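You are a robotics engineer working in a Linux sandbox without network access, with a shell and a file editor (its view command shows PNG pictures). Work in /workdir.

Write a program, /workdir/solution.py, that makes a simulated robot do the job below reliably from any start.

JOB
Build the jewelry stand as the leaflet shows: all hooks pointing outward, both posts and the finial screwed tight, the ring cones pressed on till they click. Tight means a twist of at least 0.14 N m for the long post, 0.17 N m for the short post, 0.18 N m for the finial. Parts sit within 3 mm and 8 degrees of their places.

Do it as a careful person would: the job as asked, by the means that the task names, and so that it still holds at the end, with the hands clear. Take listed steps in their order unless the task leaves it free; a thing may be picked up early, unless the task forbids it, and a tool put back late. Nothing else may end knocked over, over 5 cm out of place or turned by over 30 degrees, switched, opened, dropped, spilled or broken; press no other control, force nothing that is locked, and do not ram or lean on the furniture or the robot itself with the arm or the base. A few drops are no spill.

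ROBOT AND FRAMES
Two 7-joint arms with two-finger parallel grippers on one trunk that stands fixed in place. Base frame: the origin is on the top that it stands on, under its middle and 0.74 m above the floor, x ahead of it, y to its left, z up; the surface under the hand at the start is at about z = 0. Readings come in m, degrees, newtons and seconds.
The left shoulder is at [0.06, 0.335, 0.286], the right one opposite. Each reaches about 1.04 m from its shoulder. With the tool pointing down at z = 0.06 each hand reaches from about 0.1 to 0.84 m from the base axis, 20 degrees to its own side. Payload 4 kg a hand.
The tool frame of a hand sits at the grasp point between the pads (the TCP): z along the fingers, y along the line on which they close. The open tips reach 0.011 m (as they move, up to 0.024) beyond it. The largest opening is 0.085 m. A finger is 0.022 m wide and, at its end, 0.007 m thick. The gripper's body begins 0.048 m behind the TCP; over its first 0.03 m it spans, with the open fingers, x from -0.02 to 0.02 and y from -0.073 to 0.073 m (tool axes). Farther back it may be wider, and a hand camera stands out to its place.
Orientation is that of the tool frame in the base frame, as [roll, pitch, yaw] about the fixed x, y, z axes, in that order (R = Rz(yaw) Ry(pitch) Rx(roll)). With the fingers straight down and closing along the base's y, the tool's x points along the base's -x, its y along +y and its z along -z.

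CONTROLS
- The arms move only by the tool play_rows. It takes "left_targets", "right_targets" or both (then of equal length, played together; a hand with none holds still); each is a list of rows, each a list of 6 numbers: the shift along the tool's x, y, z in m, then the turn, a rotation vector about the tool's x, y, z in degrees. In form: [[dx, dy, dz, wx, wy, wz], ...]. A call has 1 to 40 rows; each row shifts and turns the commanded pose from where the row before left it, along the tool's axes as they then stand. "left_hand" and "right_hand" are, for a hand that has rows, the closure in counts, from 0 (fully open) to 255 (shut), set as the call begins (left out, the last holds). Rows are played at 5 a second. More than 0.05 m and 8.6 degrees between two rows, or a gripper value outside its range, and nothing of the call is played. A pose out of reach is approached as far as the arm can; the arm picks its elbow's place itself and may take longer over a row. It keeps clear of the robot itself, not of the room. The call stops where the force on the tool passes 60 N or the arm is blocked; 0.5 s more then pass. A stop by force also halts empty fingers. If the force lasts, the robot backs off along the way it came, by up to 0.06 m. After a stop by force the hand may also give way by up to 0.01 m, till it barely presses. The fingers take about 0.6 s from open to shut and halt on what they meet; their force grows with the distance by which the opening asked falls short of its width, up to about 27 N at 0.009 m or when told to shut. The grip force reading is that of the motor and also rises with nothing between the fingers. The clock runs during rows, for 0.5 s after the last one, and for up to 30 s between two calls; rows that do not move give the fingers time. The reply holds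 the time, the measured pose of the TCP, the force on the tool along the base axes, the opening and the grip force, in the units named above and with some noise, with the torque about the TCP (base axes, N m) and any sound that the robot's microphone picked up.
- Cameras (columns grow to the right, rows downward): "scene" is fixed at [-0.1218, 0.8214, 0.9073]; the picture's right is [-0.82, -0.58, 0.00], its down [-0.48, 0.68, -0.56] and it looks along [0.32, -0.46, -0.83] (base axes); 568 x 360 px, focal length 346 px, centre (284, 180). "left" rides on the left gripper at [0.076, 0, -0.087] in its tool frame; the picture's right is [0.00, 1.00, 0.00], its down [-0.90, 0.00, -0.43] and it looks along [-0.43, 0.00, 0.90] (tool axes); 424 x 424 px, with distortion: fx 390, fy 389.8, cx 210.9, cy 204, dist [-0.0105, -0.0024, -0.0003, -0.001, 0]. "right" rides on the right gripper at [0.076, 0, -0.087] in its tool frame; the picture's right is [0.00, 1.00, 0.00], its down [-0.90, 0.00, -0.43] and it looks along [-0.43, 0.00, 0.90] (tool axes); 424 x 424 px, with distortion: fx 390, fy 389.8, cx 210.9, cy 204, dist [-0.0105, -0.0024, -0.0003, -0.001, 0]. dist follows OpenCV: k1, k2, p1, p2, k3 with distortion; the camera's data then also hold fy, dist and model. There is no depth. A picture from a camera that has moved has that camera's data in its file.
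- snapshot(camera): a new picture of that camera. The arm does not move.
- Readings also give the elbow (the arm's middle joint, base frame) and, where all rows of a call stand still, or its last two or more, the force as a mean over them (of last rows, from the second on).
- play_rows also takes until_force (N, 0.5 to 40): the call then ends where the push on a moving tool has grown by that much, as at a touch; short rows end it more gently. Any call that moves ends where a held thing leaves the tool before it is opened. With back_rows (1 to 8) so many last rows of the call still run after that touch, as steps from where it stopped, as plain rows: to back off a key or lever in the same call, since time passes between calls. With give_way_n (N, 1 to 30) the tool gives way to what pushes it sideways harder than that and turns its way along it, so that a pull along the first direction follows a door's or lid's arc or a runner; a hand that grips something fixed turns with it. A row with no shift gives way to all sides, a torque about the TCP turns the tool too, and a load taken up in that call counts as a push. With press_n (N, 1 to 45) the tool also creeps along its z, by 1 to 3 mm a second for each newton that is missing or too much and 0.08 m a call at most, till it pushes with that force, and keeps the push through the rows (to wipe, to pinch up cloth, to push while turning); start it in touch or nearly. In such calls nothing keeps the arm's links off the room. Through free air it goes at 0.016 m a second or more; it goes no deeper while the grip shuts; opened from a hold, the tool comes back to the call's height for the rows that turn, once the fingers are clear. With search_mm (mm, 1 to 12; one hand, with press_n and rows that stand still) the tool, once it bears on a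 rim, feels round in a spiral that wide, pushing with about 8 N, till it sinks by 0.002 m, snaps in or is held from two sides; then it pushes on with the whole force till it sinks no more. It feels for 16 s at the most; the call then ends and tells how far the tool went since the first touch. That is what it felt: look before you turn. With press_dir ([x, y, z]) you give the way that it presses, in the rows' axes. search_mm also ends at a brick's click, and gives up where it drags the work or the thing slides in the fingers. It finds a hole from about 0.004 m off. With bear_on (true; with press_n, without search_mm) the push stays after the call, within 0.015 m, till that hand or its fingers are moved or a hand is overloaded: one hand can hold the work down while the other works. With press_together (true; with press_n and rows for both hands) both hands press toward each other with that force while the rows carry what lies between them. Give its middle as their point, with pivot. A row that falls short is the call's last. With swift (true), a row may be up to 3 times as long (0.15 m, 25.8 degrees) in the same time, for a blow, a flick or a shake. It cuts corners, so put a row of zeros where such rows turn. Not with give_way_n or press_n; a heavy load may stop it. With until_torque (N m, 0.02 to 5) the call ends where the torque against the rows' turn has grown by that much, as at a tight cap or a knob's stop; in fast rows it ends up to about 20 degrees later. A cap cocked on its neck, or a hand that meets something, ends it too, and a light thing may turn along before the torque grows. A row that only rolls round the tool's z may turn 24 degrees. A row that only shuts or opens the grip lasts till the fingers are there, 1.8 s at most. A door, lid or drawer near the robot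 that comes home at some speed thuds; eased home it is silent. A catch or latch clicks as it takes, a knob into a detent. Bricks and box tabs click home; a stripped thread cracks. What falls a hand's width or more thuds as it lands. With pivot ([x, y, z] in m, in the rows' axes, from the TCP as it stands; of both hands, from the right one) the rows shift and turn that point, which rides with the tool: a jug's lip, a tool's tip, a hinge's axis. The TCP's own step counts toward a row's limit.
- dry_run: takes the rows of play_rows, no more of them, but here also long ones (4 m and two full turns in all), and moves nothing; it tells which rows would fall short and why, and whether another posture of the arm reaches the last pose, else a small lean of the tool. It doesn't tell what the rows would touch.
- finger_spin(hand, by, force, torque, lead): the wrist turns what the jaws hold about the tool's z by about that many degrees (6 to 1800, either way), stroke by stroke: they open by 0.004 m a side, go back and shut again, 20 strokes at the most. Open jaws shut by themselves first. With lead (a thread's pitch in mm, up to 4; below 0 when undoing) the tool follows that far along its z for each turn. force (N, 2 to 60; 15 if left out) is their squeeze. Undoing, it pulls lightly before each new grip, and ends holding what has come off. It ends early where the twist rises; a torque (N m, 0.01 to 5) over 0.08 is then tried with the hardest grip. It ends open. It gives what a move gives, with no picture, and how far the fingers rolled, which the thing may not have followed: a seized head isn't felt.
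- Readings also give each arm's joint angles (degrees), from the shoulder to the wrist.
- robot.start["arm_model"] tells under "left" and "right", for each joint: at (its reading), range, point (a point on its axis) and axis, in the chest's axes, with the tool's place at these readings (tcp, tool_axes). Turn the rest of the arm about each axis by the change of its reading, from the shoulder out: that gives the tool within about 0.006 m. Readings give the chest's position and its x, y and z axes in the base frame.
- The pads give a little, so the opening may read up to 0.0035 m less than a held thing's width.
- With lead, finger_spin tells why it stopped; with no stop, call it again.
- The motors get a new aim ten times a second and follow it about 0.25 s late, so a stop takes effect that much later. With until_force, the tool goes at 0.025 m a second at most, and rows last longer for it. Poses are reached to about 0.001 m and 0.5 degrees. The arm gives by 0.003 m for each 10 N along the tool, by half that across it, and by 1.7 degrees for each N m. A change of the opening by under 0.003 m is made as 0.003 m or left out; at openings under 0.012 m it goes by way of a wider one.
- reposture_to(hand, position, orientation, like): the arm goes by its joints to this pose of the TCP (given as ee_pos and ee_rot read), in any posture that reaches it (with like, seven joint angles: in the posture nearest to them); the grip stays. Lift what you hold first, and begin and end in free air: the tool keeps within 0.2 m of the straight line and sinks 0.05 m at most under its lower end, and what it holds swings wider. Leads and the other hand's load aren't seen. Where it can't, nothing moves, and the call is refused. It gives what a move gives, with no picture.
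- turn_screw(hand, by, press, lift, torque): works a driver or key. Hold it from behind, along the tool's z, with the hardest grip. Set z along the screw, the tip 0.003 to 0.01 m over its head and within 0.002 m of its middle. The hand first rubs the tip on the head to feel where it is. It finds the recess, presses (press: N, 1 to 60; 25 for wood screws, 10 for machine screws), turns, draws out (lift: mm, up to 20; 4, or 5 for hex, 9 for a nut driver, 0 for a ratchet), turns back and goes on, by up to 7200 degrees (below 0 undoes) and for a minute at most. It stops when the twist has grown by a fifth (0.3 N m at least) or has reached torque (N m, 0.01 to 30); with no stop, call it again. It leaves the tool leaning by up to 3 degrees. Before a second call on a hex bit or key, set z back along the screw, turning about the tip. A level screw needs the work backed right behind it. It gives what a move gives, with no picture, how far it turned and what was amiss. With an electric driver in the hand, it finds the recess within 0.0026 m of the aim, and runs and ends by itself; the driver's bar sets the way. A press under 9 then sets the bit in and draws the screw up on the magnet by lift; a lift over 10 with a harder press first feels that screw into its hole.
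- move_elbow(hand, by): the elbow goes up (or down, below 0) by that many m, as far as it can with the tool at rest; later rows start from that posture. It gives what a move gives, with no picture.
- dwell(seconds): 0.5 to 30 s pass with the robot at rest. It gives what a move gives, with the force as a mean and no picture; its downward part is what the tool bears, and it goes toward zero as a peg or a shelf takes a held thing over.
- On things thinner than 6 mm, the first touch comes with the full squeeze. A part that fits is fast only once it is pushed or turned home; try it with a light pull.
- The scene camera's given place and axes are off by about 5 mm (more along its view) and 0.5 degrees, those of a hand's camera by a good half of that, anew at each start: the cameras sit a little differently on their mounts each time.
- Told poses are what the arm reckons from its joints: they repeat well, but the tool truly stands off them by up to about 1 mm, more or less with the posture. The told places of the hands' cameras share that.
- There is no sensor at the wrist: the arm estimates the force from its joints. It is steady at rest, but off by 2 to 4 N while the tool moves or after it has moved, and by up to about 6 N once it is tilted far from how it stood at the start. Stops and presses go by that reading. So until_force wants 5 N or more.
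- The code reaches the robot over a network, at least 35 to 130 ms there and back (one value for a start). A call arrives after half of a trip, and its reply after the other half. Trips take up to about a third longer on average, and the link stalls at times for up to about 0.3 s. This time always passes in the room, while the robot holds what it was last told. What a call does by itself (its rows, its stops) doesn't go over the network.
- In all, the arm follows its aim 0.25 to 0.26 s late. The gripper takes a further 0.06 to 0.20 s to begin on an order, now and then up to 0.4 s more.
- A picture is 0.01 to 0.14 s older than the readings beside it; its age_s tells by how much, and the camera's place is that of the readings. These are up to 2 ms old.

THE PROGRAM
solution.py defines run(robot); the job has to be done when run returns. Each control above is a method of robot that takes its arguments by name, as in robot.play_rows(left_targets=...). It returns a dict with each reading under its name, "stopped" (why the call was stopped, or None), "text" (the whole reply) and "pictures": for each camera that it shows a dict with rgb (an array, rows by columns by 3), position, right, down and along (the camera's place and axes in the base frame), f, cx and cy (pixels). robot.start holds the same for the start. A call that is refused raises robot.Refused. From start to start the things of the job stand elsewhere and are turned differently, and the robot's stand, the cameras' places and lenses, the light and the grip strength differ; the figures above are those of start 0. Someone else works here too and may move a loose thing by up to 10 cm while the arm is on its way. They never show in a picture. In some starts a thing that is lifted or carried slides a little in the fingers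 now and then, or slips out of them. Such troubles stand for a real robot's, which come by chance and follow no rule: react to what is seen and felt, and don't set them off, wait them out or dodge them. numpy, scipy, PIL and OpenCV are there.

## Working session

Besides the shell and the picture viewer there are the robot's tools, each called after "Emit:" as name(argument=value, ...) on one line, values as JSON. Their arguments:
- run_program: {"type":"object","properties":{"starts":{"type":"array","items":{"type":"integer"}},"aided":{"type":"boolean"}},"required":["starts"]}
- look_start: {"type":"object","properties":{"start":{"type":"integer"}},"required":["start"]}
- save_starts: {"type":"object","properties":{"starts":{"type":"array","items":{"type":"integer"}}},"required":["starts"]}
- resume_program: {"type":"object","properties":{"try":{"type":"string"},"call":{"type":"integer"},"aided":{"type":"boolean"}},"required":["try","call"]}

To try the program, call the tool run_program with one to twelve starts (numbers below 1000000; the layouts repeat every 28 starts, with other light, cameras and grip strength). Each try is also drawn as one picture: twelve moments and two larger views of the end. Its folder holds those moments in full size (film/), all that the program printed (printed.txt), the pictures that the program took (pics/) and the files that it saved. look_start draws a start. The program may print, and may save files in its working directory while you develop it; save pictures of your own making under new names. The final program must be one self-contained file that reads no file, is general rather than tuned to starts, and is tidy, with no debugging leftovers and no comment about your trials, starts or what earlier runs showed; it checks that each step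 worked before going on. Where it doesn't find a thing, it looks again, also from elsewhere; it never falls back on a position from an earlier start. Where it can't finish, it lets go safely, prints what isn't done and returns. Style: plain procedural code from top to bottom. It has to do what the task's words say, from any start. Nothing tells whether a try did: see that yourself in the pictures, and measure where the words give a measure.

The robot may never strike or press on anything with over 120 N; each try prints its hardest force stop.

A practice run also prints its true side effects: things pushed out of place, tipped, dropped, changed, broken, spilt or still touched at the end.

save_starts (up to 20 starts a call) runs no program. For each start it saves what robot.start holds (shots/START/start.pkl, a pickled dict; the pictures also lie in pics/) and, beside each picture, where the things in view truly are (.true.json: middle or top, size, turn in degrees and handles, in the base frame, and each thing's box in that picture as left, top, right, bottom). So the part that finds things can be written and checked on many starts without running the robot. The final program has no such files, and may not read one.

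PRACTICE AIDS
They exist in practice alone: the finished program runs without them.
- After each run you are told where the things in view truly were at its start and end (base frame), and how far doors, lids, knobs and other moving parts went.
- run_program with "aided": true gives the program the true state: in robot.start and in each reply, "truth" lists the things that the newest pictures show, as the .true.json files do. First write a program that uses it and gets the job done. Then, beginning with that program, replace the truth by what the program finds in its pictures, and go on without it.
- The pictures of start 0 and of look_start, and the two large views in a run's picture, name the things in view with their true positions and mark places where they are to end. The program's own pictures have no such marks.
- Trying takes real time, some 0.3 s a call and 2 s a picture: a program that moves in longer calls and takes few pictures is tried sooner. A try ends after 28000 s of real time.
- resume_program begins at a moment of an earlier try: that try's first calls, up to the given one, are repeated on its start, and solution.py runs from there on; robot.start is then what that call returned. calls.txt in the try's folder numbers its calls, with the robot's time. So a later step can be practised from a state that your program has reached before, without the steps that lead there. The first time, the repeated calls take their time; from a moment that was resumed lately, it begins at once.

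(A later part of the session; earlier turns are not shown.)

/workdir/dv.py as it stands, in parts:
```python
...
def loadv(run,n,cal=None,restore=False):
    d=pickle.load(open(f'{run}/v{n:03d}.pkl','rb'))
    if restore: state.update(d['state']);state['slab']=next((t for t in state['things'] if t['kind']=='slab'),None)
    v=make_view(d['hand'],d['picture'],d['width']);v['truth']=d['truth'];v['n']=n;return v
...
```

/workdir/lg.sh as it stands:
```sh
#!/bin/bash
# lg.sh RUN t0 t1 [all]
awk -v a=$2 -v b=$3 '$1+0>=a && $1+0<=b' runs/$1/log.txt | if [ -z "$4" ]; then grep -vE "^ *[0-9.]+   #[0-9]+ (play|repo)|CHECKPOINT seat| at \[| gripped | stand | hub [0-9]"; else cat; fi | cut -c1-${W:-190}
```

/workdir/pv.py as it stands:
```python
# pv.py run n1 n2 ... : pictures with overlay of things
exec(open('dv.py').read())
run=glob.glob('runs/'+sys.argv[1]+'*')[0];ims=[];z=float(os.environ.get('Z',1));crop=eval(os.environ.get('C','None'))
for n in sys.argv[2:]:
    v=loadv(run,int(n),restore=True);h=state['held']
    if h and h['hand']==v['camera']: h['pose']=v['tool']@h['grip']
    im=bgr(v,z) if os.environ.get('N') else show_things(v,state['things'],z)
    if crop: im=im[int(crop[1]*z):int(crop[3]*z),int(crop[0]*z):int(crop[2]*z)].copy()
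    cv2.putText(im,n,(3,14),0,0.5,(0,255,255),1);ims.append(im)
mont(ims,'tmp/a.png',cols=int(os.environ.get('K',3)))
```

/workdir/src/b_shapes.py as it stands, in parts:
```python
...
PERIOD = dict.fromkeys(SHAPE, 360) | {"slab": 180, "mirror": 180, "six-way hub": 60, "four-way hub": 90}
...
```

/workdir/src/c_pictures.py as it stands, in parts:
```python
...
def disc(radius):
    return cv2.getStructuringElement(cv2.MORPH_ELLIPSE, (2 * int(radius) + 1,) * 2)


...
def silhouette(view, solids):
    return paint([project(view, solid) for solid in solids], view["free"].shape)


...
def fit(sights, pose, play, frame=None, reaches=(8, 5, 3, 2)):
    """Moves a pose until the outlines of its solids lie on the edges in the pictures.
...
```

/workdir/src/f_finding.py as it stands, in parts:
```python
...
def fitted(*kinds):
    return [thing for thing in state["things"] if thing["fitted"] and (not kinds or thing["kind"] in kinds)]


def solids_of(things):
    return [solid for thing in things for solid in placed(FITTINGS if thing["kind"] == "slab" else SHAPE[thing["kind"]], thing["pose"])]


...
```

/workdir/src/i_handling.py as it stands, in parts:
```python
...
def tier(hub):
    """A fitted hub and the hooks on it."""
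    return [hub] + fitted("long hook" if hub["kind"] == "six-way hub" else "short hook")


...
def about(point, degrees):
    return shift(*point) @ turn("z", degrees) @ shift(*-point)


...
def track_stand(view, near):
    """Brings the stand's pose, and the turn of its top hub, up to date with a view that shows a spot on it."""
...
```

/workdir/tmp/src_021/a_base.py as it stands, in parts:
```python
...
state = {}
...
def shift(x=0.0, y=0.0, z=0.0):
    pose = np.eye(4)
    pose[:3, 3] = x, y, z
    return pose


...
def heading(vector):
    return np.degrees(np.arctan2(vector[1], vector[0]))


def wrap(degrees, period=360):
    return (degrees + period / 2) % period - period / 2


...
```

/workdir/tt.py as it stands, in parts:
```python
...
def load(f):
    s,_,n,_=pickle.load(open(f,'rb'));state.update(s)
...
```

```bash
cd /workdir && W=170 ./lg.sh 023_start2 1460 1680
```

```text
 1465.9   #600 picture 111 left
 1478.1   #607 picture 112 left
 1495.4   #615 picture 113 left
 1495.4 CHECKPOINT short hook 615
 1495.4 PLAN short hook [('l', [1], 0, 9, [0.06, 0.14]), ('l', [1], 0, 140, [0.32, -0.15])]
 1501.2   #618 picture 114 left
 1501.2 spot short hook 0.8239 1.0 [0.0574 0.1391 0.0066]
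 1509.1 CHECKPOINT short hook 622
 1513.0   REFUSED reposture_to [ 0.325 -0.128  0.255] [ 42.  17.   0. 115. 111. -34. -76.] from [ 69.   4.   2. 135.  38.  27. -51.] reposture_to was refused: it found no
 1515.6   REFUSED reposture_to [ 0.325 -0.128  0.255] [ 42.  17.   0. 115. 111. -34. -76.] from [ 51.  11.  -4. 125.  66.  -2. -55.] reposture_to was refused: it found no
 1519.3   #627 picture 115 left
 1519.3 grip short hook 0.3274 [-0.0005  0.     -0.0002]
 1519.3 loosely 0.7308 [-0.0003  0.0001 -0.0016] 5.3875
 1519.3 SLID
 1519.3 TROUBLE the short hook sits badly in the fingers
 1519.3 CHECKPOINT short hook 627
 1519.3   REFUSED reposture_to [0.301 0.043 0.186] [ 66.   7.   0. 136.  57.  23. -53.] from [ 43.  17.   2. 115. 110. -35. -76.] reposture_to was refused: it found no wa
 1529.2   #631 picture 116 left
 1529.2 grip short hook 0.542 [-0.0001 -0.      0.    ]
 1529.2 loosely 0.7478 [ 0.0008  0.0001 -0.0006] 5.3937
 1529.2 SLID
 1537.7 CHECKPOINT short hook 635
 1537.7 CHECKPOINT short hook 635
 1537.7 PLAN short hook [('l', [5], 0, 1, [0.14, 0.15]), ('l', [5], 0, 126, [0.32, -0.15])]
 1540.5   #638 picture 117 left
 1540.5 spot short hook 0.6725 1.0 [0.1342 0.149  0.0068]
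 1548.1 CHECKPOINT short hook 642
 1551.5   REFUSED reposture_to [ 0.324 -0.126  0.253] [ 39.  19.   0. 121.  92. -38. -55.] from [ 60.   7.  -0. 133.  36.  23. -28.] reposture_to was refused: it found no
 1556.2   #646 picture 118 left
 1556.2 grip short hook 0.6103 [-0.0001 -0.0001 -0.0002]
 1556.2 loosely 0.782 [-0.001  -0.0001 -0.    ] 0.3365
 1567.0   #653 picture 119 left
 1567.0 sits short hook 0.7321 0.6429 stuck 0.8281 [-0.0008  0.0006  0.0073] 6.1976
 1567.0 CHECKPOINT short hook 653
 1567.0 PLAN short hook [('l', [1], 0, 16, [0.36, 0.2]), ('l', [1], 0, 144, [0.28, -0.11])]
 1576.8   #657 picture 120 left
 1576.8 spot short hook 0.76 1.0 [0.3594 0.2007 0.0067]
 1585.5 CHECKPOINT short hook 661
 1592.5   #663 picture 121 left
 1592.5 grip short hook 0.7982 [-0.0003 -0.     -0.0003]
 1607.0   #672 picture 122 left
 1607.0 grip short hook 0.8938 [-0.     -0.     -0.0001]
 1625.1   #683 picture 123 left
 1625.1 grip short hook 0.7217 [0.0002 0.     0.    ]
 1625.1 loosely 0.7652 [ 0.     -0.0001  0.0004] 0.9387
 1649.7   #691 picture 124 left
 1649.7 sits short hook 0.1771 0.6713 stuck 0.5246 [-0.0037  0.0002  0.0084] 26.322
 1653.4   #693 picture 125 left
 1653.4 sits short hook 0.1231 0.6849 stuck 0.3945 [0.0006 0.0006 0.0037] 13.5747
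 1653.4 TROUBLE the short hook did not stay in its seat
 1653.4 CHECKPOINT short hook 693
 1653.4 CHECKPOINT short hook 693
 1653.4 PLAN short hook [('l', [56], 0, 135, [0.23, 0.12]), ('l', [56], 0, 80, [0.24, -0.15])]
 1663.9   #695 picture 126 left
 1663.9 spot short hook 0.7739 1.0 [0.2282 0.1199 0.0115]
 1671.3 CHECKPOINT short hook 699
 1677.3   #702 picture 127 left
 1677.3 grip short hook 0.6937 [-0.0004  0.0002 -0.0003]
 1677.3 loosely 0.8831 [-0.0038  0.0002  0.003 ] 18.0962
 1677.3 SLID
 1677.3 TROUBLE the short hook sits badly in the fingers
 1677.3 CHECKPOINT short hook 702
```

```bash
cd /workdir && cat > tr.py <<'EOF'
# tr.py run name n1 n2 : truth of things named in pictures n1..n2
import pickle,sys,glob
run=glob.glob('runs/'+sys.argv[1]+'*')[0]
for n in range(int(sys.argv[3]),int(sys.argv[4])+1):
    d=pickle.load(open(f'{run}/v{n:03d}.pkl','rb'))
    print(n,[([round(x,3) for x in t['centre']],t.get('turn_deg',t.get('yaw_deg',t.get('turn')))) for t in d['truth'] or [] if sys.argv[2] in t['name']])
EOF
python - <<'EOF'
import pickle
print(pickle.load(open('/workdir/runs/023_start9/v075.pkl','rb'))['truth'][:2])
EOF
python tr.py 023_start9 six 72 82; python tr.py 023_start2 six 84 110; N=1 python pv.py 023_start9 75 76 77
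```

```text
[{'name': 'marble slab', 'centre': [0.29, -0.15, 0.016], 'size': [0.3, 0.14, 0.032], 'yaw': -90.0, 'tilt': 0, 'foot_top_z': [0.0, 0.032]}, {'name': 'earring dish', 'centre': [0.262, -0.042, 0.031], 'size': [0.054, 0.054, 0.026], 'yaw': -95.0, 'tilt': 0, 'foot_top_z': [0.018, 0.044]}]
72 [([0.29, -0.149, 0.101], None)]
73 [([0.29, -0.149, 0.101], None)]
74 [([0.29, -0.149, 0.101], None)]
75 [([0.29, -0.149, 0.101], None)]
76 [([0.29, -0.149, 0.101], None)]
77 [([0.29, -0.149, 0.101], None)]
78 [([0.29, -0.149, 0.101], None)]
79 [([0.29, -0.149, 0.101], None)]
80 [([0.29, -0.149, 0.101], None)]
81 [([0.29, -0.149, 0.101], None)]
82 [([0.29, -0.149, 0.101], None)]
84 [([0.284, -0.147, 0.101], None)]
85 [([0.284, -0.147, 0.101], None)]
86 [([0.284, -0.147, 0.101], None)]
87 [([0.284, -0.147, 0.101], None)]
88 [([0.284, -0.147, 0.101], None)]
89 [([0.284, -0.147, 0.101], None)]
90 [([0.284, -0.147, 0.101], None)]
91 [([0.284, -0.147, 0.101], None)]
92 [([0.284, -0.147, 0.101], None)]
93 [([0.284, -0.147, 0.101], None)]
94 [([0.284, -0.147, 0.101], None)]
95 [([0.284, -0.147, 0.101], None)]
96 [([0.284, -0.147, 0.101], None)]
97 [([0.284, -0.147, 0.101], None)]
98 [([0.284, -0.147, 0.101], None)]
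99 [([0.284, -0.147, 0.101], None)]
100 [([0.284, -0.147, 0.101], None)]
101 [([0.285, -0.147, 0.101], None)]
102 [([0.285, -0.147, 0.101], None)]
103 [([0.285, -0.147, 0.101], None)]
104 [([0.285, -0.147, 0.101], None)]
105 [([0.285, -0.147, 0.101], None)]
106 [([0.285, -0.147, 0.101], None)]
107 [([0.285, -0.147, 0.101], None)]
108 [([0.285, -0.147, 0.101], None)]
109 [([0.285, -0.147, 0.101], None)]
110 [([0.285, -0.147, 0.101], None)]
```

View /workdir/tmp/a.png

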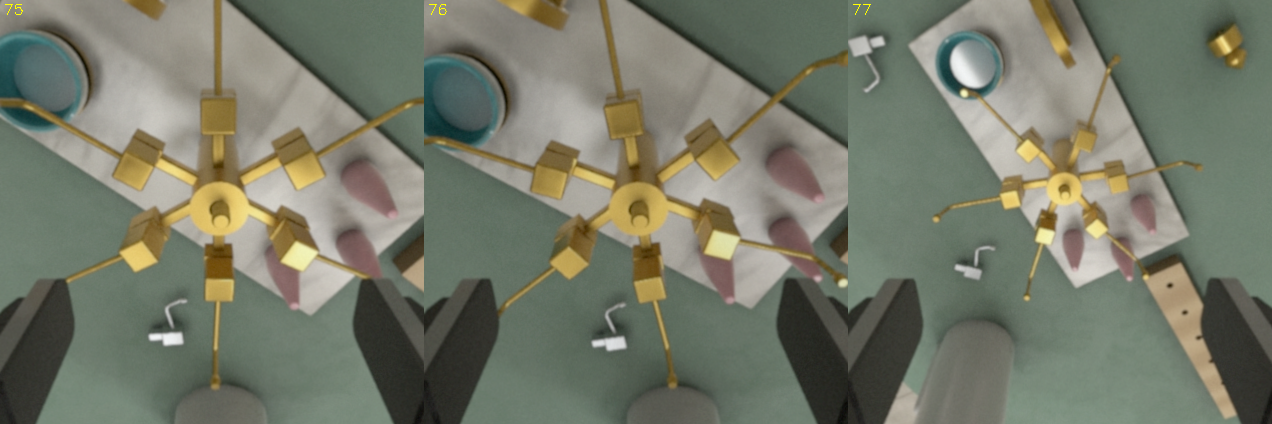

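```bash
cd /workdir && cat > tr.py <<'EOF'
# tr.py run name n1 n2 : truth of things named in pictures n1..n2 (only changes)
import pickle,sys,glob
run=glob.glob('runs/'+sys.argv[1]+'*')[0];old=None
for n in range(int(sys.argv[3]),int(sys.argv[4])+1):
    try: d=pickle.load(open(f'{run}/v{n:03d}.pkl','rb'))
    except OSError: break
    o=[(*[round(x,3) for x in t['centre']],t['yaw'],t['tilt']) for t in d['truth'] or [] if sys.argv[2] in t['name']]
    if o and o!=old: print(n,o); old=o
EOF
for s in 9 2 0 1; do echo start $s; python tr.py 023_start$s six 40 135 | sed 's/\[(//;s/)\]//' | awk '{printf "%s:%s ",$1,$5} END{print ""}'; grep -A4 " TURN" runs/023_start$s/log.txt | grep picture | awk '{printf "%s ",$4} END{print "<- turn pics"}'; done; echo; python tr.py 023_start2 four 112 180; python tr.py 023_start9 "long post" 70 130;python tr.py 023_start2 "long post" 70 130
```

```text
start 9
40:40.0, 45:98.0, 46:38.0, 47:38.0, 48:98.0, 49:38.0, 50:38.0, 51:98.0, 52:98.0, 58:100.0, 61:98.0, 76:99.0, 79:98.0, 88:99.0, 97:99.0, 100:98.0, 106:99.0, 109:99.0, 112:98.0, 115:99.0, 118:98.0, 129:99.0, 
75 78 81 84 87 90 93 96 99 102 105 108 111 114 117 487 <- turn pics
start 2
40:-84.0, 50:-84.0, 52:-30.0, 53:-30.0, 56:-31.0, 59:-32.0, 62:-34.0, 67:-36.0, 72:-37.0, 83:-36.0, 86:-37.0, 89:-36.0, 92:-37.0, 98:-36.0, 101:-37.0, 104:-31.0, 
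82 85 88 91 94 97 100 103 262 <- turn pics
start 0
40:-48.0, 45:-30.0, 46:-30.0, 49:-31.0, 52:-31.0, 76:-32.0, 79:-29.0, 
78 115 <- turn pics
start 1
40:-71.0, 43:-30.0, 44:-23.0, 47:-22.0, 50:-24.0, 57:-24.0, 79:-29.0, 85:-30.0, 113:-28.0, 
78 104 <- turn pics

112 [(0.284, -0.147, 0.227, 0.0, 0)]
113 [(0.284, -0.148, 0.167, 0.0, 0)]
119 [(0.284, -0.148, 0.167, -1.0, 0)]
122 [(0.284, -0.148, 0.167, -5.0, 0)]
123 [(0.284, -0.148, 0.167, -11.0, 0)]
134 [(0.284, -0.148, 0.167, -12.0, 0)]
135 [(0.284, -0.148, 0.167, -15.0, 0)]
145 [(0.284, -0.148, 0.167, -17.0, 0)]
161 [(0.284, -0.148, 0.167, -20.0, 0)]
70 [(0.29, -0.15, 0.072, -93.0, 0)]
121 [(0.29, -0.15, 0.072, -92.0, 0)]
127 [(0.29, -0.15, 0.072, -93.0, 0)]
70 [(0.284, -0.147, 0.072, -74.0, 0)]
```

```bash
cd /workdir && for r in "2 1084 1101" "2 1234 1258" "1 906 925" "0 1023 1042" "0 1563 1580"; do set -- $r; echo "-- $1"; ./lg.sh 023_start$1 $2 $3 all | awk '/TURN/{f=1} f' | grep -E "TURN|play_r|hub " | cut -c1-130 | head -11; done; grep -n "hub" src/b_shapes.py
```

```text
-- 2
 1084.8 TURN 8.1029
 1092.4 hub 0.7898 0.6679 [-0.      0.0006  0.    ] -0.0059
 1092.4 hub 0.7863 0.6625 [ 0.0002 -0.      0.    ] -0.0583
 1094.6   #469 play_r r {'hand': 156} [0.2838, -0.1469, 0.1542] F [-0.5, -1.3, 0.3] w 0.0331  ['stops so far: 1']
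 1096.8   #470 play_r r {'uforce': 10} [0.2841, -0.1472, 0.1255] F [-0.5, 0.5, 2.1] w 0.0331  ['stops so far: 1']
 1097.8   #471 play_r r {'hand': 255} [0.2841, -0.1476, 0.1256] F [-0.3, -0.5, 2.3] w 0.0247  ['stops so far: 1']
 1098.8   #472 play_r r  [0.2836, -0.1476, 0.1256] F [-0.8, -2.6, 2.5] w 0.0239  ['stops so far: 1']
 1100.0   #473 play_r r {'hand': 160} [0.2839, -0.1471, 0.1258] F [-1.7, 0.0, 1.7] w 0.0315  ['stops so far: 1']
-- 2
 1234.5 TURN 8.3755
 1244.2 hub 0.696 0.777 [-0.0015  0.0005  0.0001] 0.2077
 1244.2 hub 0.7053 0.7509 [ 0.0002 -0.0002  0.    ] -0.0591
 1246.3   #555 play_r l {'hand': 156} [0.2852, -0.1468, 0.1545] F [-0.1, 0.2, 2.5] w 0.0334  ['stops so far: 1']
 1248.5   #556 play_r l {'uforce': 10} [0.2855, -0.146, 0.1247] F [0.7, -2.6, 2.2] w 0.0334  ['stops so far: 1']
 1249.8   #557 play_r l {'hand': 255} [0.285, -0.1463, 0.1254] F [-0.4, -0.3, 1.4] w 0.0251  ['stops so far: 1']
 1250.8   #558 play_r l  [0.285, -0.1464, 0.1253] F [-0.4, -1.3, 1.0] w 0.0247  ['stops so far: 1']
 1252.3   #559 play_r l {'hand': 159} [0.285, -0.1464, 0.1253] F [0.0, -1.3, 1.0] w 0.0323  ['stops so far: 1']
 1254.1   #560 play_r l  [0.285, -0.1456, 0.1856] F [0.9, -1.9, -1.3] w 0.0323  ['stops so far: 1']
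 1255.7   #561 play_r l {'hand': 0} [0.285, -0.1457, 0.1852] F [0.9, -1.9, -1.4] w 0.0847  ['stops so far: 1']
 1255.7 hub 0.6268 0.7612 [ 0.     -0.0004  0.    ] -2.8175
-- 1
  906.9 TURN -4.9895
  912.1 hub 0.7485 0.7886 [ 0.0001 -0.0011  0.0001] -0.28
  912.1 hub 0.752 0.7727 [ 0.0002 -0.0002  0.0001] 0.0958
  914.2   #393 play_r r {'hand': 156} [0.2872, 0.2509, 0.1551] F [-1.2, 1.0, 2.3] w 0.0331  
  916.4   #394 play_r r {'uforce': 10} [0.2878, 0.2508, 0.1252] F [-2.0, 0.5, 2.7] w 0.0331  
  917.5   #395 play_r r {'hand': 255} [0.2884, 0.2504, 0.1256] F [-0.8, 0.2, 1.7] w 0.0259  
  918.3   #396 play_r r  [0.2883, 0.2505, 0.1256] F [-1.0, -0.2, -1.0] w 0.0259  
  919.8   #397 play_r r {'hand': 157} [0.288, 0.2508, 0.1256] F [-2.2, 1.2, -1.2] w 0.0324  
  921.6   #398 play_r r  [0.2876, 0.2505, 0.1856] F [-1.5, 0.7, -1.0] w 0.0324  
  923.0   #399 play_r r {'hand': 0} [0.2875, 0.2505, 0.1852] F [-1.6, 0.7, -1.1] w 0.0852  
  923.0 hub 0.7415 0.7664 [0.0002 0.0001 0.    ] 0.2122
-- 0
 1023.4 TURN 2.5691
 1030.7 hub 0.7518 0.696 [-0.0002  0.0006  0.0001] -0.3201
 1030.7 hub 0.7527 0.6815 [0.0002 0.0001 0.0001] -0.1661
 1032.9   #450 play_r l {'hand': 156} [0.29, 0.2496, 0.1549] F [0.9, -0.6, -1.1] w 0.0328  
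 1035.1   #451 play_r l {'uforce': 10} [0.2905, 0.2496, 0.1257] F [0.2, -0.2, -0.3] w 0.0328  
 1036.2   #452 play_r l {'hand': 255} [0.2906, 0.2496, 0.1256] F [0.1, -0.3, -0.2] w 0.0259  
 1037.0   #453 play_r l  [0.2907, 0.2496, 0.1256] F [-0.1, 0.1, -0.6] w 0.0259  
 1038.5   #454 play_r l {'hand': 157} [0.2907, 0.2496, 0.1256] F [-0.1, -0.1, -0.7] w 0.0324  
 1040.3   #455 play_r l  [0.2903, 0.2496, 0.1855] F [0.6, -0.6, -2.2] w 0.0324  
 1041.6   #456 play_r l {'hand': 0} [0.2901, 0.2494, 0.1859] F [-0.2, -0.1, -1.1] w 0.0853  
 1041.6 hub 0.7534 0.6995 [0.0002 0.     0.0001] -0.0433
-- 0
 1563.9 TURN 6.0606
 1567.6 hub 0.9048 0.2857 [-0.0003 -0.0005  0.    ] 0.0116
 1567.6 hub 0.9496 0.2711 [0.0001 0.0002 0.    ] -0.0282
 1569.8   #654 play_r l {'hand': 156} [0.2903, 0.2493, 0.2215] F [0.7, 0.1, -0.3] w 0.0335  
 1572.0   #655 play_r l {'uforce': 10} [0.2899, 0.2497, 0.1902] F [0.6, 0.3, -1.2] w 0.0335  
 1573.0   #656 play_r l {'hand': 255} [0.2899, 0.2497, 0.1903] F [0.3, 0.0, -0.3] w 0.0259  
 1574.1   #657 play_r l  [0.2895, 0.2495, 0.1902] F [0.1, 0.6, 0.1] w 0.0259  
 1575.1   #658 play_r l {'hand': 157} [0.2895, 0.2494, 0.1902] F [0.2, -0.2, -0.9] w 0.0324  
 1576.9   #659 play_r l  [0.2899, 0.2499, 0.2512] F [-0.5, 0.2, -2.0] w 0.0324  
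 1578.1   #660 play_r l {'hand': 0} [0.2899, 0.25, 0.2509] F [-0.5, 0.1, -2.0] w 0.0853  
 1578.1 hub 0.9124 0.3107 [-0.0007  0.      0.    ] 0.0141
31:def hub(ways):
57:    "six-way hub": hub(6),
58:    "four-way hub": hub(4),
71:PERIOD = dict.fromkeys(SHAPE, 360) | {"slab": 180, "mirror": 180, "six-way hub": 60, "four-way hub": 90}
72:LEAST_AREA = dict.fromkeys(SHAPE, 250) | {"slab": 15000, "dish": 700, "six-way hub": 1000, "four-way hub": 800, "long hook": 130, "short hook": 130}
```

```bash
cd /workdir && ./lg.sh 023_start2 1585 1650 all | cut -c1-150 | sed "s/\['stops so far: [0-9]*'\]//"; Z=2 C="(110,110,320,320)" K=3 python pv.py 023_start2 121 122 124; python tr.py 023_start2 "short hook" 119 126
```

```text
 1585.5   #661 play_r l  [0.3769, 0.2238, 0.0856] F [-1.6, -1.2, 0.3] w 0.0141  
 1585.5 CHECKPOINT short hook 661
 1592.5   #662 repost l  [0.2652, -0.1072, 0.2547] F [0.8, -3.4, -1.4] w 0.0141 1.0 
 1592.5   #663 picture 121 left
 1592.5 hub 0.5417 0.2904 [-0.0013 -0.0007  0.    ] -0.1928
 1592.5 stand 0.662 0.3575 [-0.0008  0.0001 -0.0001] -0.1467
 1592.5 hub 0.6238 0.2764 [0.0001 0.0001 0.    ] 0.0029
 1592.5 grip short hook 0.7982 [-0.0003 -0.     -0.0003]
 1592.5 CHECKPOINT seat 663
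 1594.2   #664 play_r l  [0.265, -0.1064, 0.2204] F [-0.3, -2.8, 1.2] w 0.0141  
 1595.6   #665 play_r l {'uforce': 8} [0.2651, -0.1073, 0.2106] F [-0.3, -3.2, 0.9] w 0.0141  
 1598.3   #666 play_r l {'uforce': 7} [0.2646, -0.1072, 0.2048] F [-0.1, -2.7, 1.4] w 0.0141  ['stops so far: 1', 'stopped in row 10 (left hand): FORC
 1598.3 at [-0.0002  0.      0.0101]
 1599.3   #667 play_r l {'uforce': 30} [0.263, -0.1074, 0.2098] F [1.1, -2.5, 0.0] w 0.0141  
 1601.8   #668 play_r l {'uforce': 7} [0.2642, -0.1074, 0.2047] F [-0.4, -3.2, 1.3] w 0.0141  ['stops so far: 1', 'stopped in row 9 (left hand): FORCE
 1601.8 at [-0.0004 -0.0004  0.0101]
 1602.8   #669 play_r l {'uforce': 30} [0.2659, -0.1071, 0.2092] F [0.2, -3.9, -0.2] w 0.0141  
 1605.2   #670 play_r l {'uforce': 7} [0.2658, -0.1073, 0.2045] F [0.8, -3.9, 1.6] w 0.0141  ['stops so far: 1', 'stopped in row 9 (left hand): FORCE;
 1605.2 at [ 0.0011 -0.0002  0.0098]
 1607.0   #671 play_r l  [0.2651, -0.1072, 0.2551] F [0.3, -2.4, -1.6] w 0.0141  
 1607.0   #672 picture 122 left
 1607.0 hub 0.6013 0.269 [ 0.0003 -0.0002  0.    ] -0.0377
 1607.0 stand 0.5911 0.3364 [ 0.0003 -0.0002 -0.0001] -0.0242
 1607.0 hub 0.6066 0.2643 [-0.0001  0.0001  0.    ] 0.0511
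 1607.0 grip short hook 0.8938 [-0.     -0.     -0.0001]
 1607.0 CHECKPOINT seat 672
 1608.6   #673 play_r l  [0.2649, -0.1066, 0.2192] F [0.6, -4.2, 1.1] w 0.0141  
 1610.0   #674 play_r l {'uforce': 8} [0.2649, -0.1074, 0.2107] F [0.1, -3.9, 1.4] w 0.0141  
 1612.7   #675 play_r l {'uforce': 7} [0.2645, -0.1077, 0.2045] F [-0.4, -1.6, 1.0] w 0.0141  ['stops so far: 1', 'stopped in row 10 (left hand): FORC
 1612.7 at [-0.0005 -0.0003  0.01  ]
 1613.8   #676 play_r l {'uforce': 30} [0.2654, -0.1069, 0.2099] F [0.3, -2.8, -1.4] w 0.0141  
 1616.1   #677 play_r l {'uforce': 7} [0.2663, -0.1078, 0.2047] F [-0.2, -2.7, 2.0] w 0.0141  ['stops so far: 1', 'stopped in row 9 (left hand): FORCE
 1616.1 at [ 0.0011 -0.0004  0.01  ]
 1617.3   #678 play_r l {'uforce': 30} [0.2626, -0.1063, 0.2094] F [0.2, -4.0, -0.7] w 0.0141  
 1619.7   #679 play_r l {'uforce': 7} [0.2634, -0.1076, 0.2049] F [0.8, -3.6, 1.1] w 0.0141  ['stops so far: 1', 'stopped in row 9 (left hand): FORCE;
 1619.7 at [-0.0018 -0.0002  0.0102]
 1620.9   #680 play_r l {'uforce': 30} [0.2669, -0.1082, 0.2095] F [-0.1, -4.5, -0.4] w 0.0141  
 1623.3   #681 play_r l {'uforce': 7} [0.2678, -0.1064, 0.2045] F [-0.8, -2.2, 1.2] w 0.0141  ['stops so far: 1', 'stopped in row 9 (left hand): FORCE
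 1623.3 at [0.0028 0.0009 0.01  ]
 1625.1   #682 play_r l  [0.2648, -0.1079, 0.2542] F [-0.2, -4.5, -0.7] w 0.0141  
 1625.1   #683 picture 123 left
 1625.1 hub 0.53 0.2745 [-0.0004 -0.0001  0.    ] 0.0008
 1625.1 stand 0.5635 0.3281 [-0.0002  0.     -0.0001] -0.0224
 1625.1 hub 0.5288 0.2699 [0. 0. 0.] -0.0171
 1625.1 grip short hook 0.7217 [0.0002 0.     0.    ]
 1625.1 loosely 0.7652 [ 0.     -0.0001  0.0004] 0.9387
 1625.1 CHECKPOINT seat 683
 1627.5   #684 play_r l  [0.2646, -0.1068, 0.2196] F [0.7, -3.6, 1.3] w 0.0141  
 1628.9   #685 play_r l {'uforce': 8} [0.2655, -0.1076, 0.21] F [-0.4, -3.6, 0.4] w 0.0141  
 1631.6   #686 play_r l {'uforce': 7} [0.2647, -0.1072, 0.2041] F [-1.2, -4.6, 2.1] w 0.0141  ['stops so far: 1', 'stopped in row 10 (left hand): FORC
 1631.6 at [0.0001 0.0004 0.0098]
 1631.6 at [0.0001 0.0004 0.0098]
 1645.5   #687 play_r l {'press_n': 8, 'search_mm': 7} [0.2601, -0.1055, 0.1918] F [0.6, -2.8, 2.3] w 0.0141  ['the left tool went since the first tou
 1645.5 at [-0.0044  0.0011 -0.0024]
 1645.5 at [-0.0044  0.0011 -0.0024]
 1646.5   #688 play_r l {'hand': 183} [0.2601, -0.1055, 0.1916] F [0.9, -3.1, 0.7] w 0.0239  
 1648.3   #689 play_r l  [0.2601, -0.1046, 0.2521] F [0.1, -3.1, -1.3] w 0.0239  
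 1649.7   #690 play_r l {'hand': 0} [0.2601, -0.1046, 0.2517] F [0.0, -3.0, -1.4] w 0.0851  
 1649.7   #691 picture 124 left
 1649.7 hub 0.6248 0.5693 [0.002  0.0004 0.    ] 0.9082
 1649.7 stand 0.633 0.633 [ 0.0004 -0.0001 -0.0002] 0.1439
 1649.7 hub 0.656 0.5201 [-0.0001  0.0001  0.    ] 0.0041
 1649.7 sits short hook 0.1771 0.6713 stuck 0.5246 [-0.0037  0.0002  0.0084] 26.322
119 [(0.351, 0.216, 0.007, 142.0, 90), (0.34, -0.149, 0.174, 0.0, 0)]
120 [(0.351, 0.216, 0.007, 142.0, 90), (0.232, 0.136, 0.008, 73.0, 32)]
121 [(0.284, -0.091, 0.233, 90.0, 1), (0.34, -0.149, 0.174, 0.0, 0)]
122 [(0.284, -0.092, 0.234, 89.0, 1), (0.34, -0.153, 0.174, -4.0, 0)]
123 [(0.284, -0.092, 0.234, 90.0, 1), (0.339, -0.158, 0.174, -9.0, 0)]
124 [(0.114, -0.14, 0.007, -45.0, 90), (0.339, -0.158, 0.174, -7.0, 0)]
125 [(0.114, -0.14, 0.007, -45.0, 90), (0.232, 0.136, 0.008, 73.0, 32), (0.339, -0.158, 0.174, -7.0, 0)]
126 [(0.114, -0.14, 0.007, -45.0, 90), (0.155, 0.308, 0.007, 79.0, 90), (0.232, 0.136, 0.008, 73.0, 32)]
```

View /workdir/tmp/a.png

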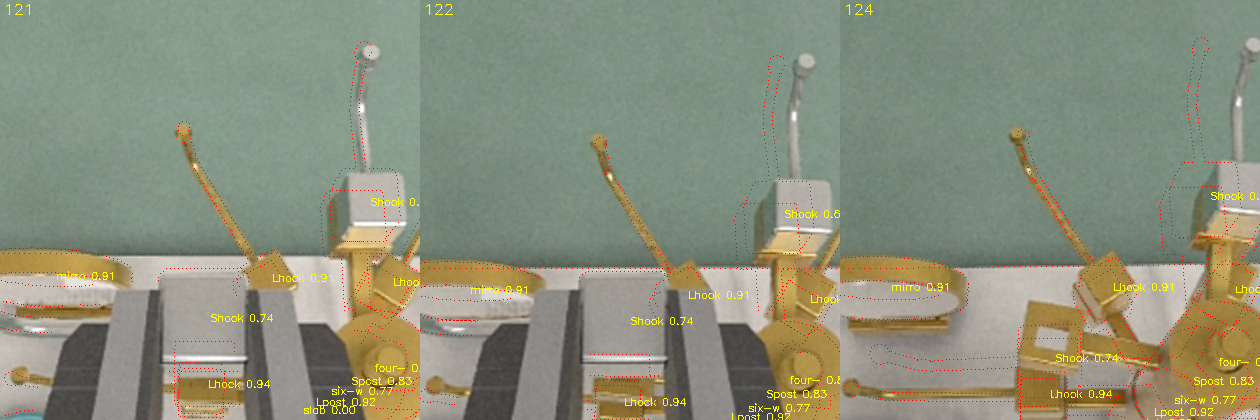

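```bash
cd /workdir && sed -n 20,75p src/b_shapes.py && cat > t26.py <<'EOF'
exec(open('tt.py').read())
def new_track(view):
    hub=fitted("six-way hub","four-way hub")[-1]
    axis=hub["pose"][:3,3]
    free=view["free"] & ~cv2.dilate(silhouette(view, solids_of([state["held"]] if state["held"] else [])), disc(4))
    sights=[(view,"sharp",solids_of(tier(hub)),free)]
    fits=[fit(sights,about(axis,a),(0.5,0.5,0.2,0.1,0.1,3),shift(*axis),(8,5,3,2)) for a in np.arange(-24,25,4)]
    best=max(fits,key=lambda f:f[1])
    other=max([f[1] for f in fits if abs(heading(f[0][:3,0])-heading(best[0][:3,0]))>3],default=0)
    return best,other
if __name__=='__main__':
  for run in sys.argv[1:]:
    run='runs/'+run; rows=[]
    for f in sorted(glob.glob(run+'/v*.pkl'))[40:175]:
        n=int(f[-7:-4]); d=pickle.load(open(f,'rb'))
        hubs=[t for t in d['state']['things'] if t['fitted'] and 'hub' in t['kind']]
        if not hubs or not d['truth']: continue
        tr=[t for t in d['truth'] if t['name']==hubs[-1]['kind']]
        if not tr or np.linalg.norm(np.array(d['picture']['position'])-hubs[-1]['pose'][:3,3])>0.36: continue
        v=loadv(run,n,restore=True); h=state['held']
        if h: h['pose']=v['tool']@h['grip']
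        hub=fitted("six-way hub","four-way hub")[-1]; P=PERIOD[hub['kind']]
        y0=heading(hub['pose'][:3,0]); t0=time.time()
        (ch,m,sh),other=new_track(v); t1=time.time()-t0
        if sh<0.1: continue
        try: track_stand(v,hub['pose'][:3,3])
        except Trouble: pass
        rows.append('%d%s%s old%+.1f new%+.1f m%.2f/%.2f s%.1f'%(n,hub['kind'][0],'H' if h else '',wrap(heading(hub['pose'][:3,0])-tr[0]['yaw'],P),wrap(y0+heading(ch[:3,0])-tr[0]['yaw'],P),m,other,sh))
    print(run,round(t1,1)); print(' | '.join(rows[::2]))
EOF
python t26.py 023_start2 023_start1
```

```text
def hook(bend):
    body = np.vstack([block(-7, 7, -6, 6, 1, 17), block(-6, 6, -7, 7, 1, 17), block(-6, 6, -6, 6, 0, 18)])
    knob = lathe((19.2, 0.9), (20.6, 2.05), (23.6, 2.05), (25, 0.9), at=(bend + 6.8, 0), sides=8)
    path = [(7, 9.65), (bend - 2.4, 6.3), (bend + 1.3, 8.6), (bend + 6.8, 22.1)]
    return [body, block(-3.3, 3.3, -3.3, 3.3, -11.7, 0), *[wire(start, end, 1.25) for start, end in zip(path, path[1:])], knob]


HOOK_BLOCK = block(-6.7, 6.7, -6.7, 6.7, 0.3, 17.7)


def hub(ways):
    arm = [block(12, 33, -2.8, 2.8, 2.5, 8.7), block(32.65, 47.35, -7.35, 7.35, 0, 13)]
    return [lathe((0, 13), (26, 13))] + [apply(turn("z", 360 * i / ways), solid) for i in range(ways) for solid in arm]


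def post(length):
    return [lathe((0, 12.5), (length, 12.5)), lathe((length, 3.88), (length + 38, 3.88))]


def mirror():
    rim = [np.vstack([apply(turn("y", a), block(29.5, 32, -4, 4, 0, 0)) for a in (angle, angle + 15)]) + [0, 0, 0.05]
           for angle in range(0, 360, 15)]
    return rim + [block(-17, 17, -3, 3, 14, 20)]


SLAB_TOP = 0.018
PEGS = [(125, 0), (90, 40), (90, -40)]
RING, SLOT = (-108, -28), (-100, 46)
SHAPE = {
    "slab": [block(-150, 150, -70, 70, 0, 17.5)],
    "mirror": mirror(),
    "dish": [lathe((0, 21.6), (8, 24.4), (26, 27.3), sides=32)],
    "cone": [lathe((0, 12), (15.5, 12), (54, 3.8), (57.6, 2.5))],
    "long post": post(70),
    "short post": post(40),
    "finial": [lathe((0, 13.3), (16, 13.3)), lathe((16, 9.9), (19.8, 6)), lathe((19.8, 6), (25.8, 9.9), (30.2, 8.3), (38.3, 1.7))],
    "six-way hub": hub(6),
    "four-way hub": hub(4),
    "long hook": hook(50),
    "short hook": hook(30),
}
FITTINGS = [lathe((18, 3.7), (30, 3.7)), lathe((18, 27), (24, 27), at=RING, sides=32),
            block(SLOT[0] - 20.5, SLOT[0] + 20.5, SLOT[1] - 7, SLOT[1] + 7, 18, 32),
            *[lathe((18, 2.75), (25, 2.75), at=peg, sides=12) for peg in PEGS]]
LEAFLET = [np.array([[x, y, z] for x, z in ((0, 0), (152, 260), (162, 260), (192, 0)) for y in (-216, 216)]) / 1000]
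COUNT = dict.fromkeys(SHAPE, 1) | {"cone": 3, "long hook": 6, "short hook": 4}
COLOUR = dict.fromkeys(SHAPE, "metal") | {"slab": "marble", "dish": "teal", "cone": "pink"}
MIDDLE = {kind: SHAPE[kind][0].mean(0) for kind in SHAPE} | {"mirror": np.array([0, 0, 0.05])}
HOOKS = ("long hook", "short hook")
ROUND = ("dish", "cone", "long post", "short post", "finial")
PERIOD = dict.fromkeys(SHAPE, 360) | {"slab": 180, "mirror": 180, "six-way hub": 60, "four-way hub": 90}
LEAST_AREA = dict.fromkeys(SHAPE, 250) | {"slab": 15000, "dish": 700, "six-way hub": 1000, "four-way hub": 800, "long hook": 130, "short hook": 130}


def resting(kind, attitude=np.eye(4)):
runs/023_start2 0.3
53s old-0.7 new-0.6 m0.88/0.38 s1.0 | 56s old-0.0 new-0.2 m0.90/0.31 s0.8 | 59s old+0.1 new+0.1 m0.86/0.23 s0.9 | 62s old+0.5 new+0.5 m0.84/0.34 s0.8 | 67s old+0.4 new-0.1 m0.77/0.41 s0.4 | 72s old+0.0 new-0.1 m0.86/0.23 s0.5 | 80s old-0.4 new-0.4 m0.79/0.17 s0.9 | 82s old-0.4 new-0.3 m0.85/0.20 s0.8 | 84s old-0.4 new-0.1 m0.84/0.33 s1.0 | 86s old-0.4 new-0.3 m0.87/0.18 s0.8 | 88s old-0.4 new-0.3 m0.87/0.19 s0.8 | 90s old-0.8 new-1.0 m0.81/0.16 s1.0 | 92s old-0.0 new-0.0 m0.84/0.17 s0.8 | 94s old-0.1 new-0.0 m0.85/0.17 s0.8 | 96s old-0.8 new-1.0 m0.82/0.18 s1.0 | 98s old-1.3 new-1.3 m0.84/0.17 s0.8 | 100s old-0.7 new-0.6 m0.77/0.22 s0.9 | 102s old-0.4 new-0.5 m0.80/0.17 s1.0 | 104s old-0.6 new-0.8 m0.68/0.12 s0.9 | 109sH old-0.6 new-0.7 m0.79/0.14 s0.8 | 112sH old-0.4 new-0.5 m0.79/0.11 s0.7 | 115sH old-0.5 new-0.7 m0.69/0.17 s0.4 | 119s old-0.7 new-0.5 m0.60/0.18 s0.7 | 122sH old-1.0 new-0.8 m0.52/0.17 s0.4 | 124s old-0.0 new-0.1 m0.66/0.18 s0.8 | 134sH old+0.1 new-0.0 m0.72/0.17 s0.8 | 136s old+0.1 new-0.1 m0.77/0.16 s0.9 | 144sH old+0.0 new+0.0 m0.64/0.17 s0.4 | 152s old-0.4 new+1.7 m0.59/0.32 s0.1 | 160sH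 old+0.1 new+0.1 m0.63/0.19 s0.3 | 162s old+0.3 new+0.2 m0.68/0.16 s1.0 | 170s old-0.2 new-0.5 m0.84/0.25 s0.1
runs/023_start1 0.5
44s old+0.4 new+0.5 m0.92/0.36 s1.0 | 47s old-0.3 new-0.3 m0.84/0.24 s0.9 | 50s old+0.7 new+0.7 m0.81/0.20 s0.9 | 57s old-0.4 new-0.3 m0.82/0.35 s0.6 | 63s old+0.1 new+0.2 m0.78/0.18 s0.5 | 69s old-0.3 new-0.4 m0.81/0.20 s0.7 | 76s old-0.2 new-0.1 m0.76/0.14 s0.9 | 78s old-0.2 new-0.2 m0.77/0.13 s0.9 | 80s old+0.1 new+0.4 m0.81/0.14 s1.0 | 85s old-0.0 new-0.1 m0.79/0.12 s1.0 | 88s old+0.2 new+0.2 m0.72/0.19 s1.0 | 91s old+0.9 new+1.2 m0.39/0.22 s0.2 | 94s old+0.2 new+0.3 m0.75/0.19 s0.8 | 97s old+0.1 new+0.2 m0.57/0.21 s0.2 | 102s old+0.3 new+0.4 m0.62/0.18 s1.0 | 105s old+0.2 new+0.2 m0.67/0.19 s1.0 | 113s old+0.5 new+0.3 m0.69/0.18 s1.0
```

```bash
cd /workdir && sed -i 's/hub=fitted("six-way hub","four-way hub")\[-1\]/hub=(fitted("four-way hub") or fitted("six-way hub"))[0]/; s/if t\[.fitted.\] and .hub. in t\[.kind.\]\]/if t["fitted"] and "four" in t["kind"]]/; s/rows\[::2\]/rows/' t26.py && python t26.py 023_start2 023_start1 023_start9 | sed 's/ old[^ ]*//g'
```

```text
runs/023_start2 0.1
113f new-0.2 m0.88/0.36 s1.0 | 115fH new-0.6 m0.85/0.32 s0.5 | 118fH new-0.2 m0.88/0.43 s0.4 | 119f new-0.0 m0.81/0.32 s0.8 | 121fH new-0.1 m0.81/0.29 s0.6 | 122fH new-0.2 m0.81/0.38 s0.5 | 123fH new+0.5 m0.74/0.31 s0.5 | 124f new-1.0 m0.61/0.37 s0.9 | 125f new+0.1 m0.72/0.40 s1.0 | 127fH new-0.4 m0.93/0.49 s0.1 | 133fH new-0.6 m0.75/0.39 s0.9 | 134fH new+0.0 m0.75/0.30 s0.9 | 135f new-0.6 m0.64/0.35 s0.9 | 136f new-0.6 m0.67/0.41 s1.0 | 137f new+10.3 m0.55/0.55 s1.0 | 144fH new-0.5 m0.71/0.36 s0.5 | 145f new+0.1 m0.62/0.30 s0.9 | 146f new+0.2 m0.71/0.31 s1.0 | 147f new+0.5 m0.73/0.45 s1.0 | 160fH new+0.5 m0.70/0.27 s0.4 | 161f new-0.1 m0.61/0.29 s0.9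 | 162f new+0.1 m0.72/0.27 s1.0 | 163f new+0.7 m0.85/0.50 s1.0
runs/023_start1 0.4
88f new+0.3 m0.92/0.37 s1.0 | 90fH new+0.3 m0.85/0.40 s0.8 | 91f new+0.6 m0.79/0.43 s0.9 | 93fH new+0.7 m0.86/0.27 s0.6 | 94f new+0.3 m0.76/0.29 s0.9 | 96fH new+0.6 m0.81/0.35 s0.4 | 97f new-0.1 m0.83/0.43 s0.5 | 101fH new+0.1 m0.77/0.34 s0.7 | 102f new+0.5 m0.83/0.22 s0.9 | 103f new+0.5 m0.76/0.36 s1.0 | 104f new+0.4 m0.79/0.25 s1.0 | 105f new+0.4 m0.77/0.23 s1.0 | 106f new+0.6 m0.79/0.38 s1.0 | 112fH new+0.1 m0.75/0.26 s0.8 | 113f new+0.1 m0.68/0.24 s1.0
runs/023_start9 0.2
129f new+0.1 m0.83/0.39 s1.0 | 134fH new+0.4 m0.82/0.33 s0.4 | 137fH new+0.1 m0.78/0.36 s0.4 | 138f new-0.6 m0.67/0.37 s0.9 | 140fH new-0.4 m0.75/0.31 s0.6 | 141f new+0.0 m0.67/0.35 s0.6 | 145fH new+0.5 m0.58/0.24 s0.6 | 148fH new-0.1 m0.67/0.22 s0.5 | 149fH new-0.2 m0.69/0.24 s0.5 | 150fH new+0.9 m0.72/0.24 s0.5 | 151f new-0.2 m0.68/0.24 s0.8 | 152f new-0.2 m0.63/0.31 s1.0 | 160fH new-0.1 m0.73/0.30 s0.6 | 161f new+0.0 m0.66/0.29 s0.7
```

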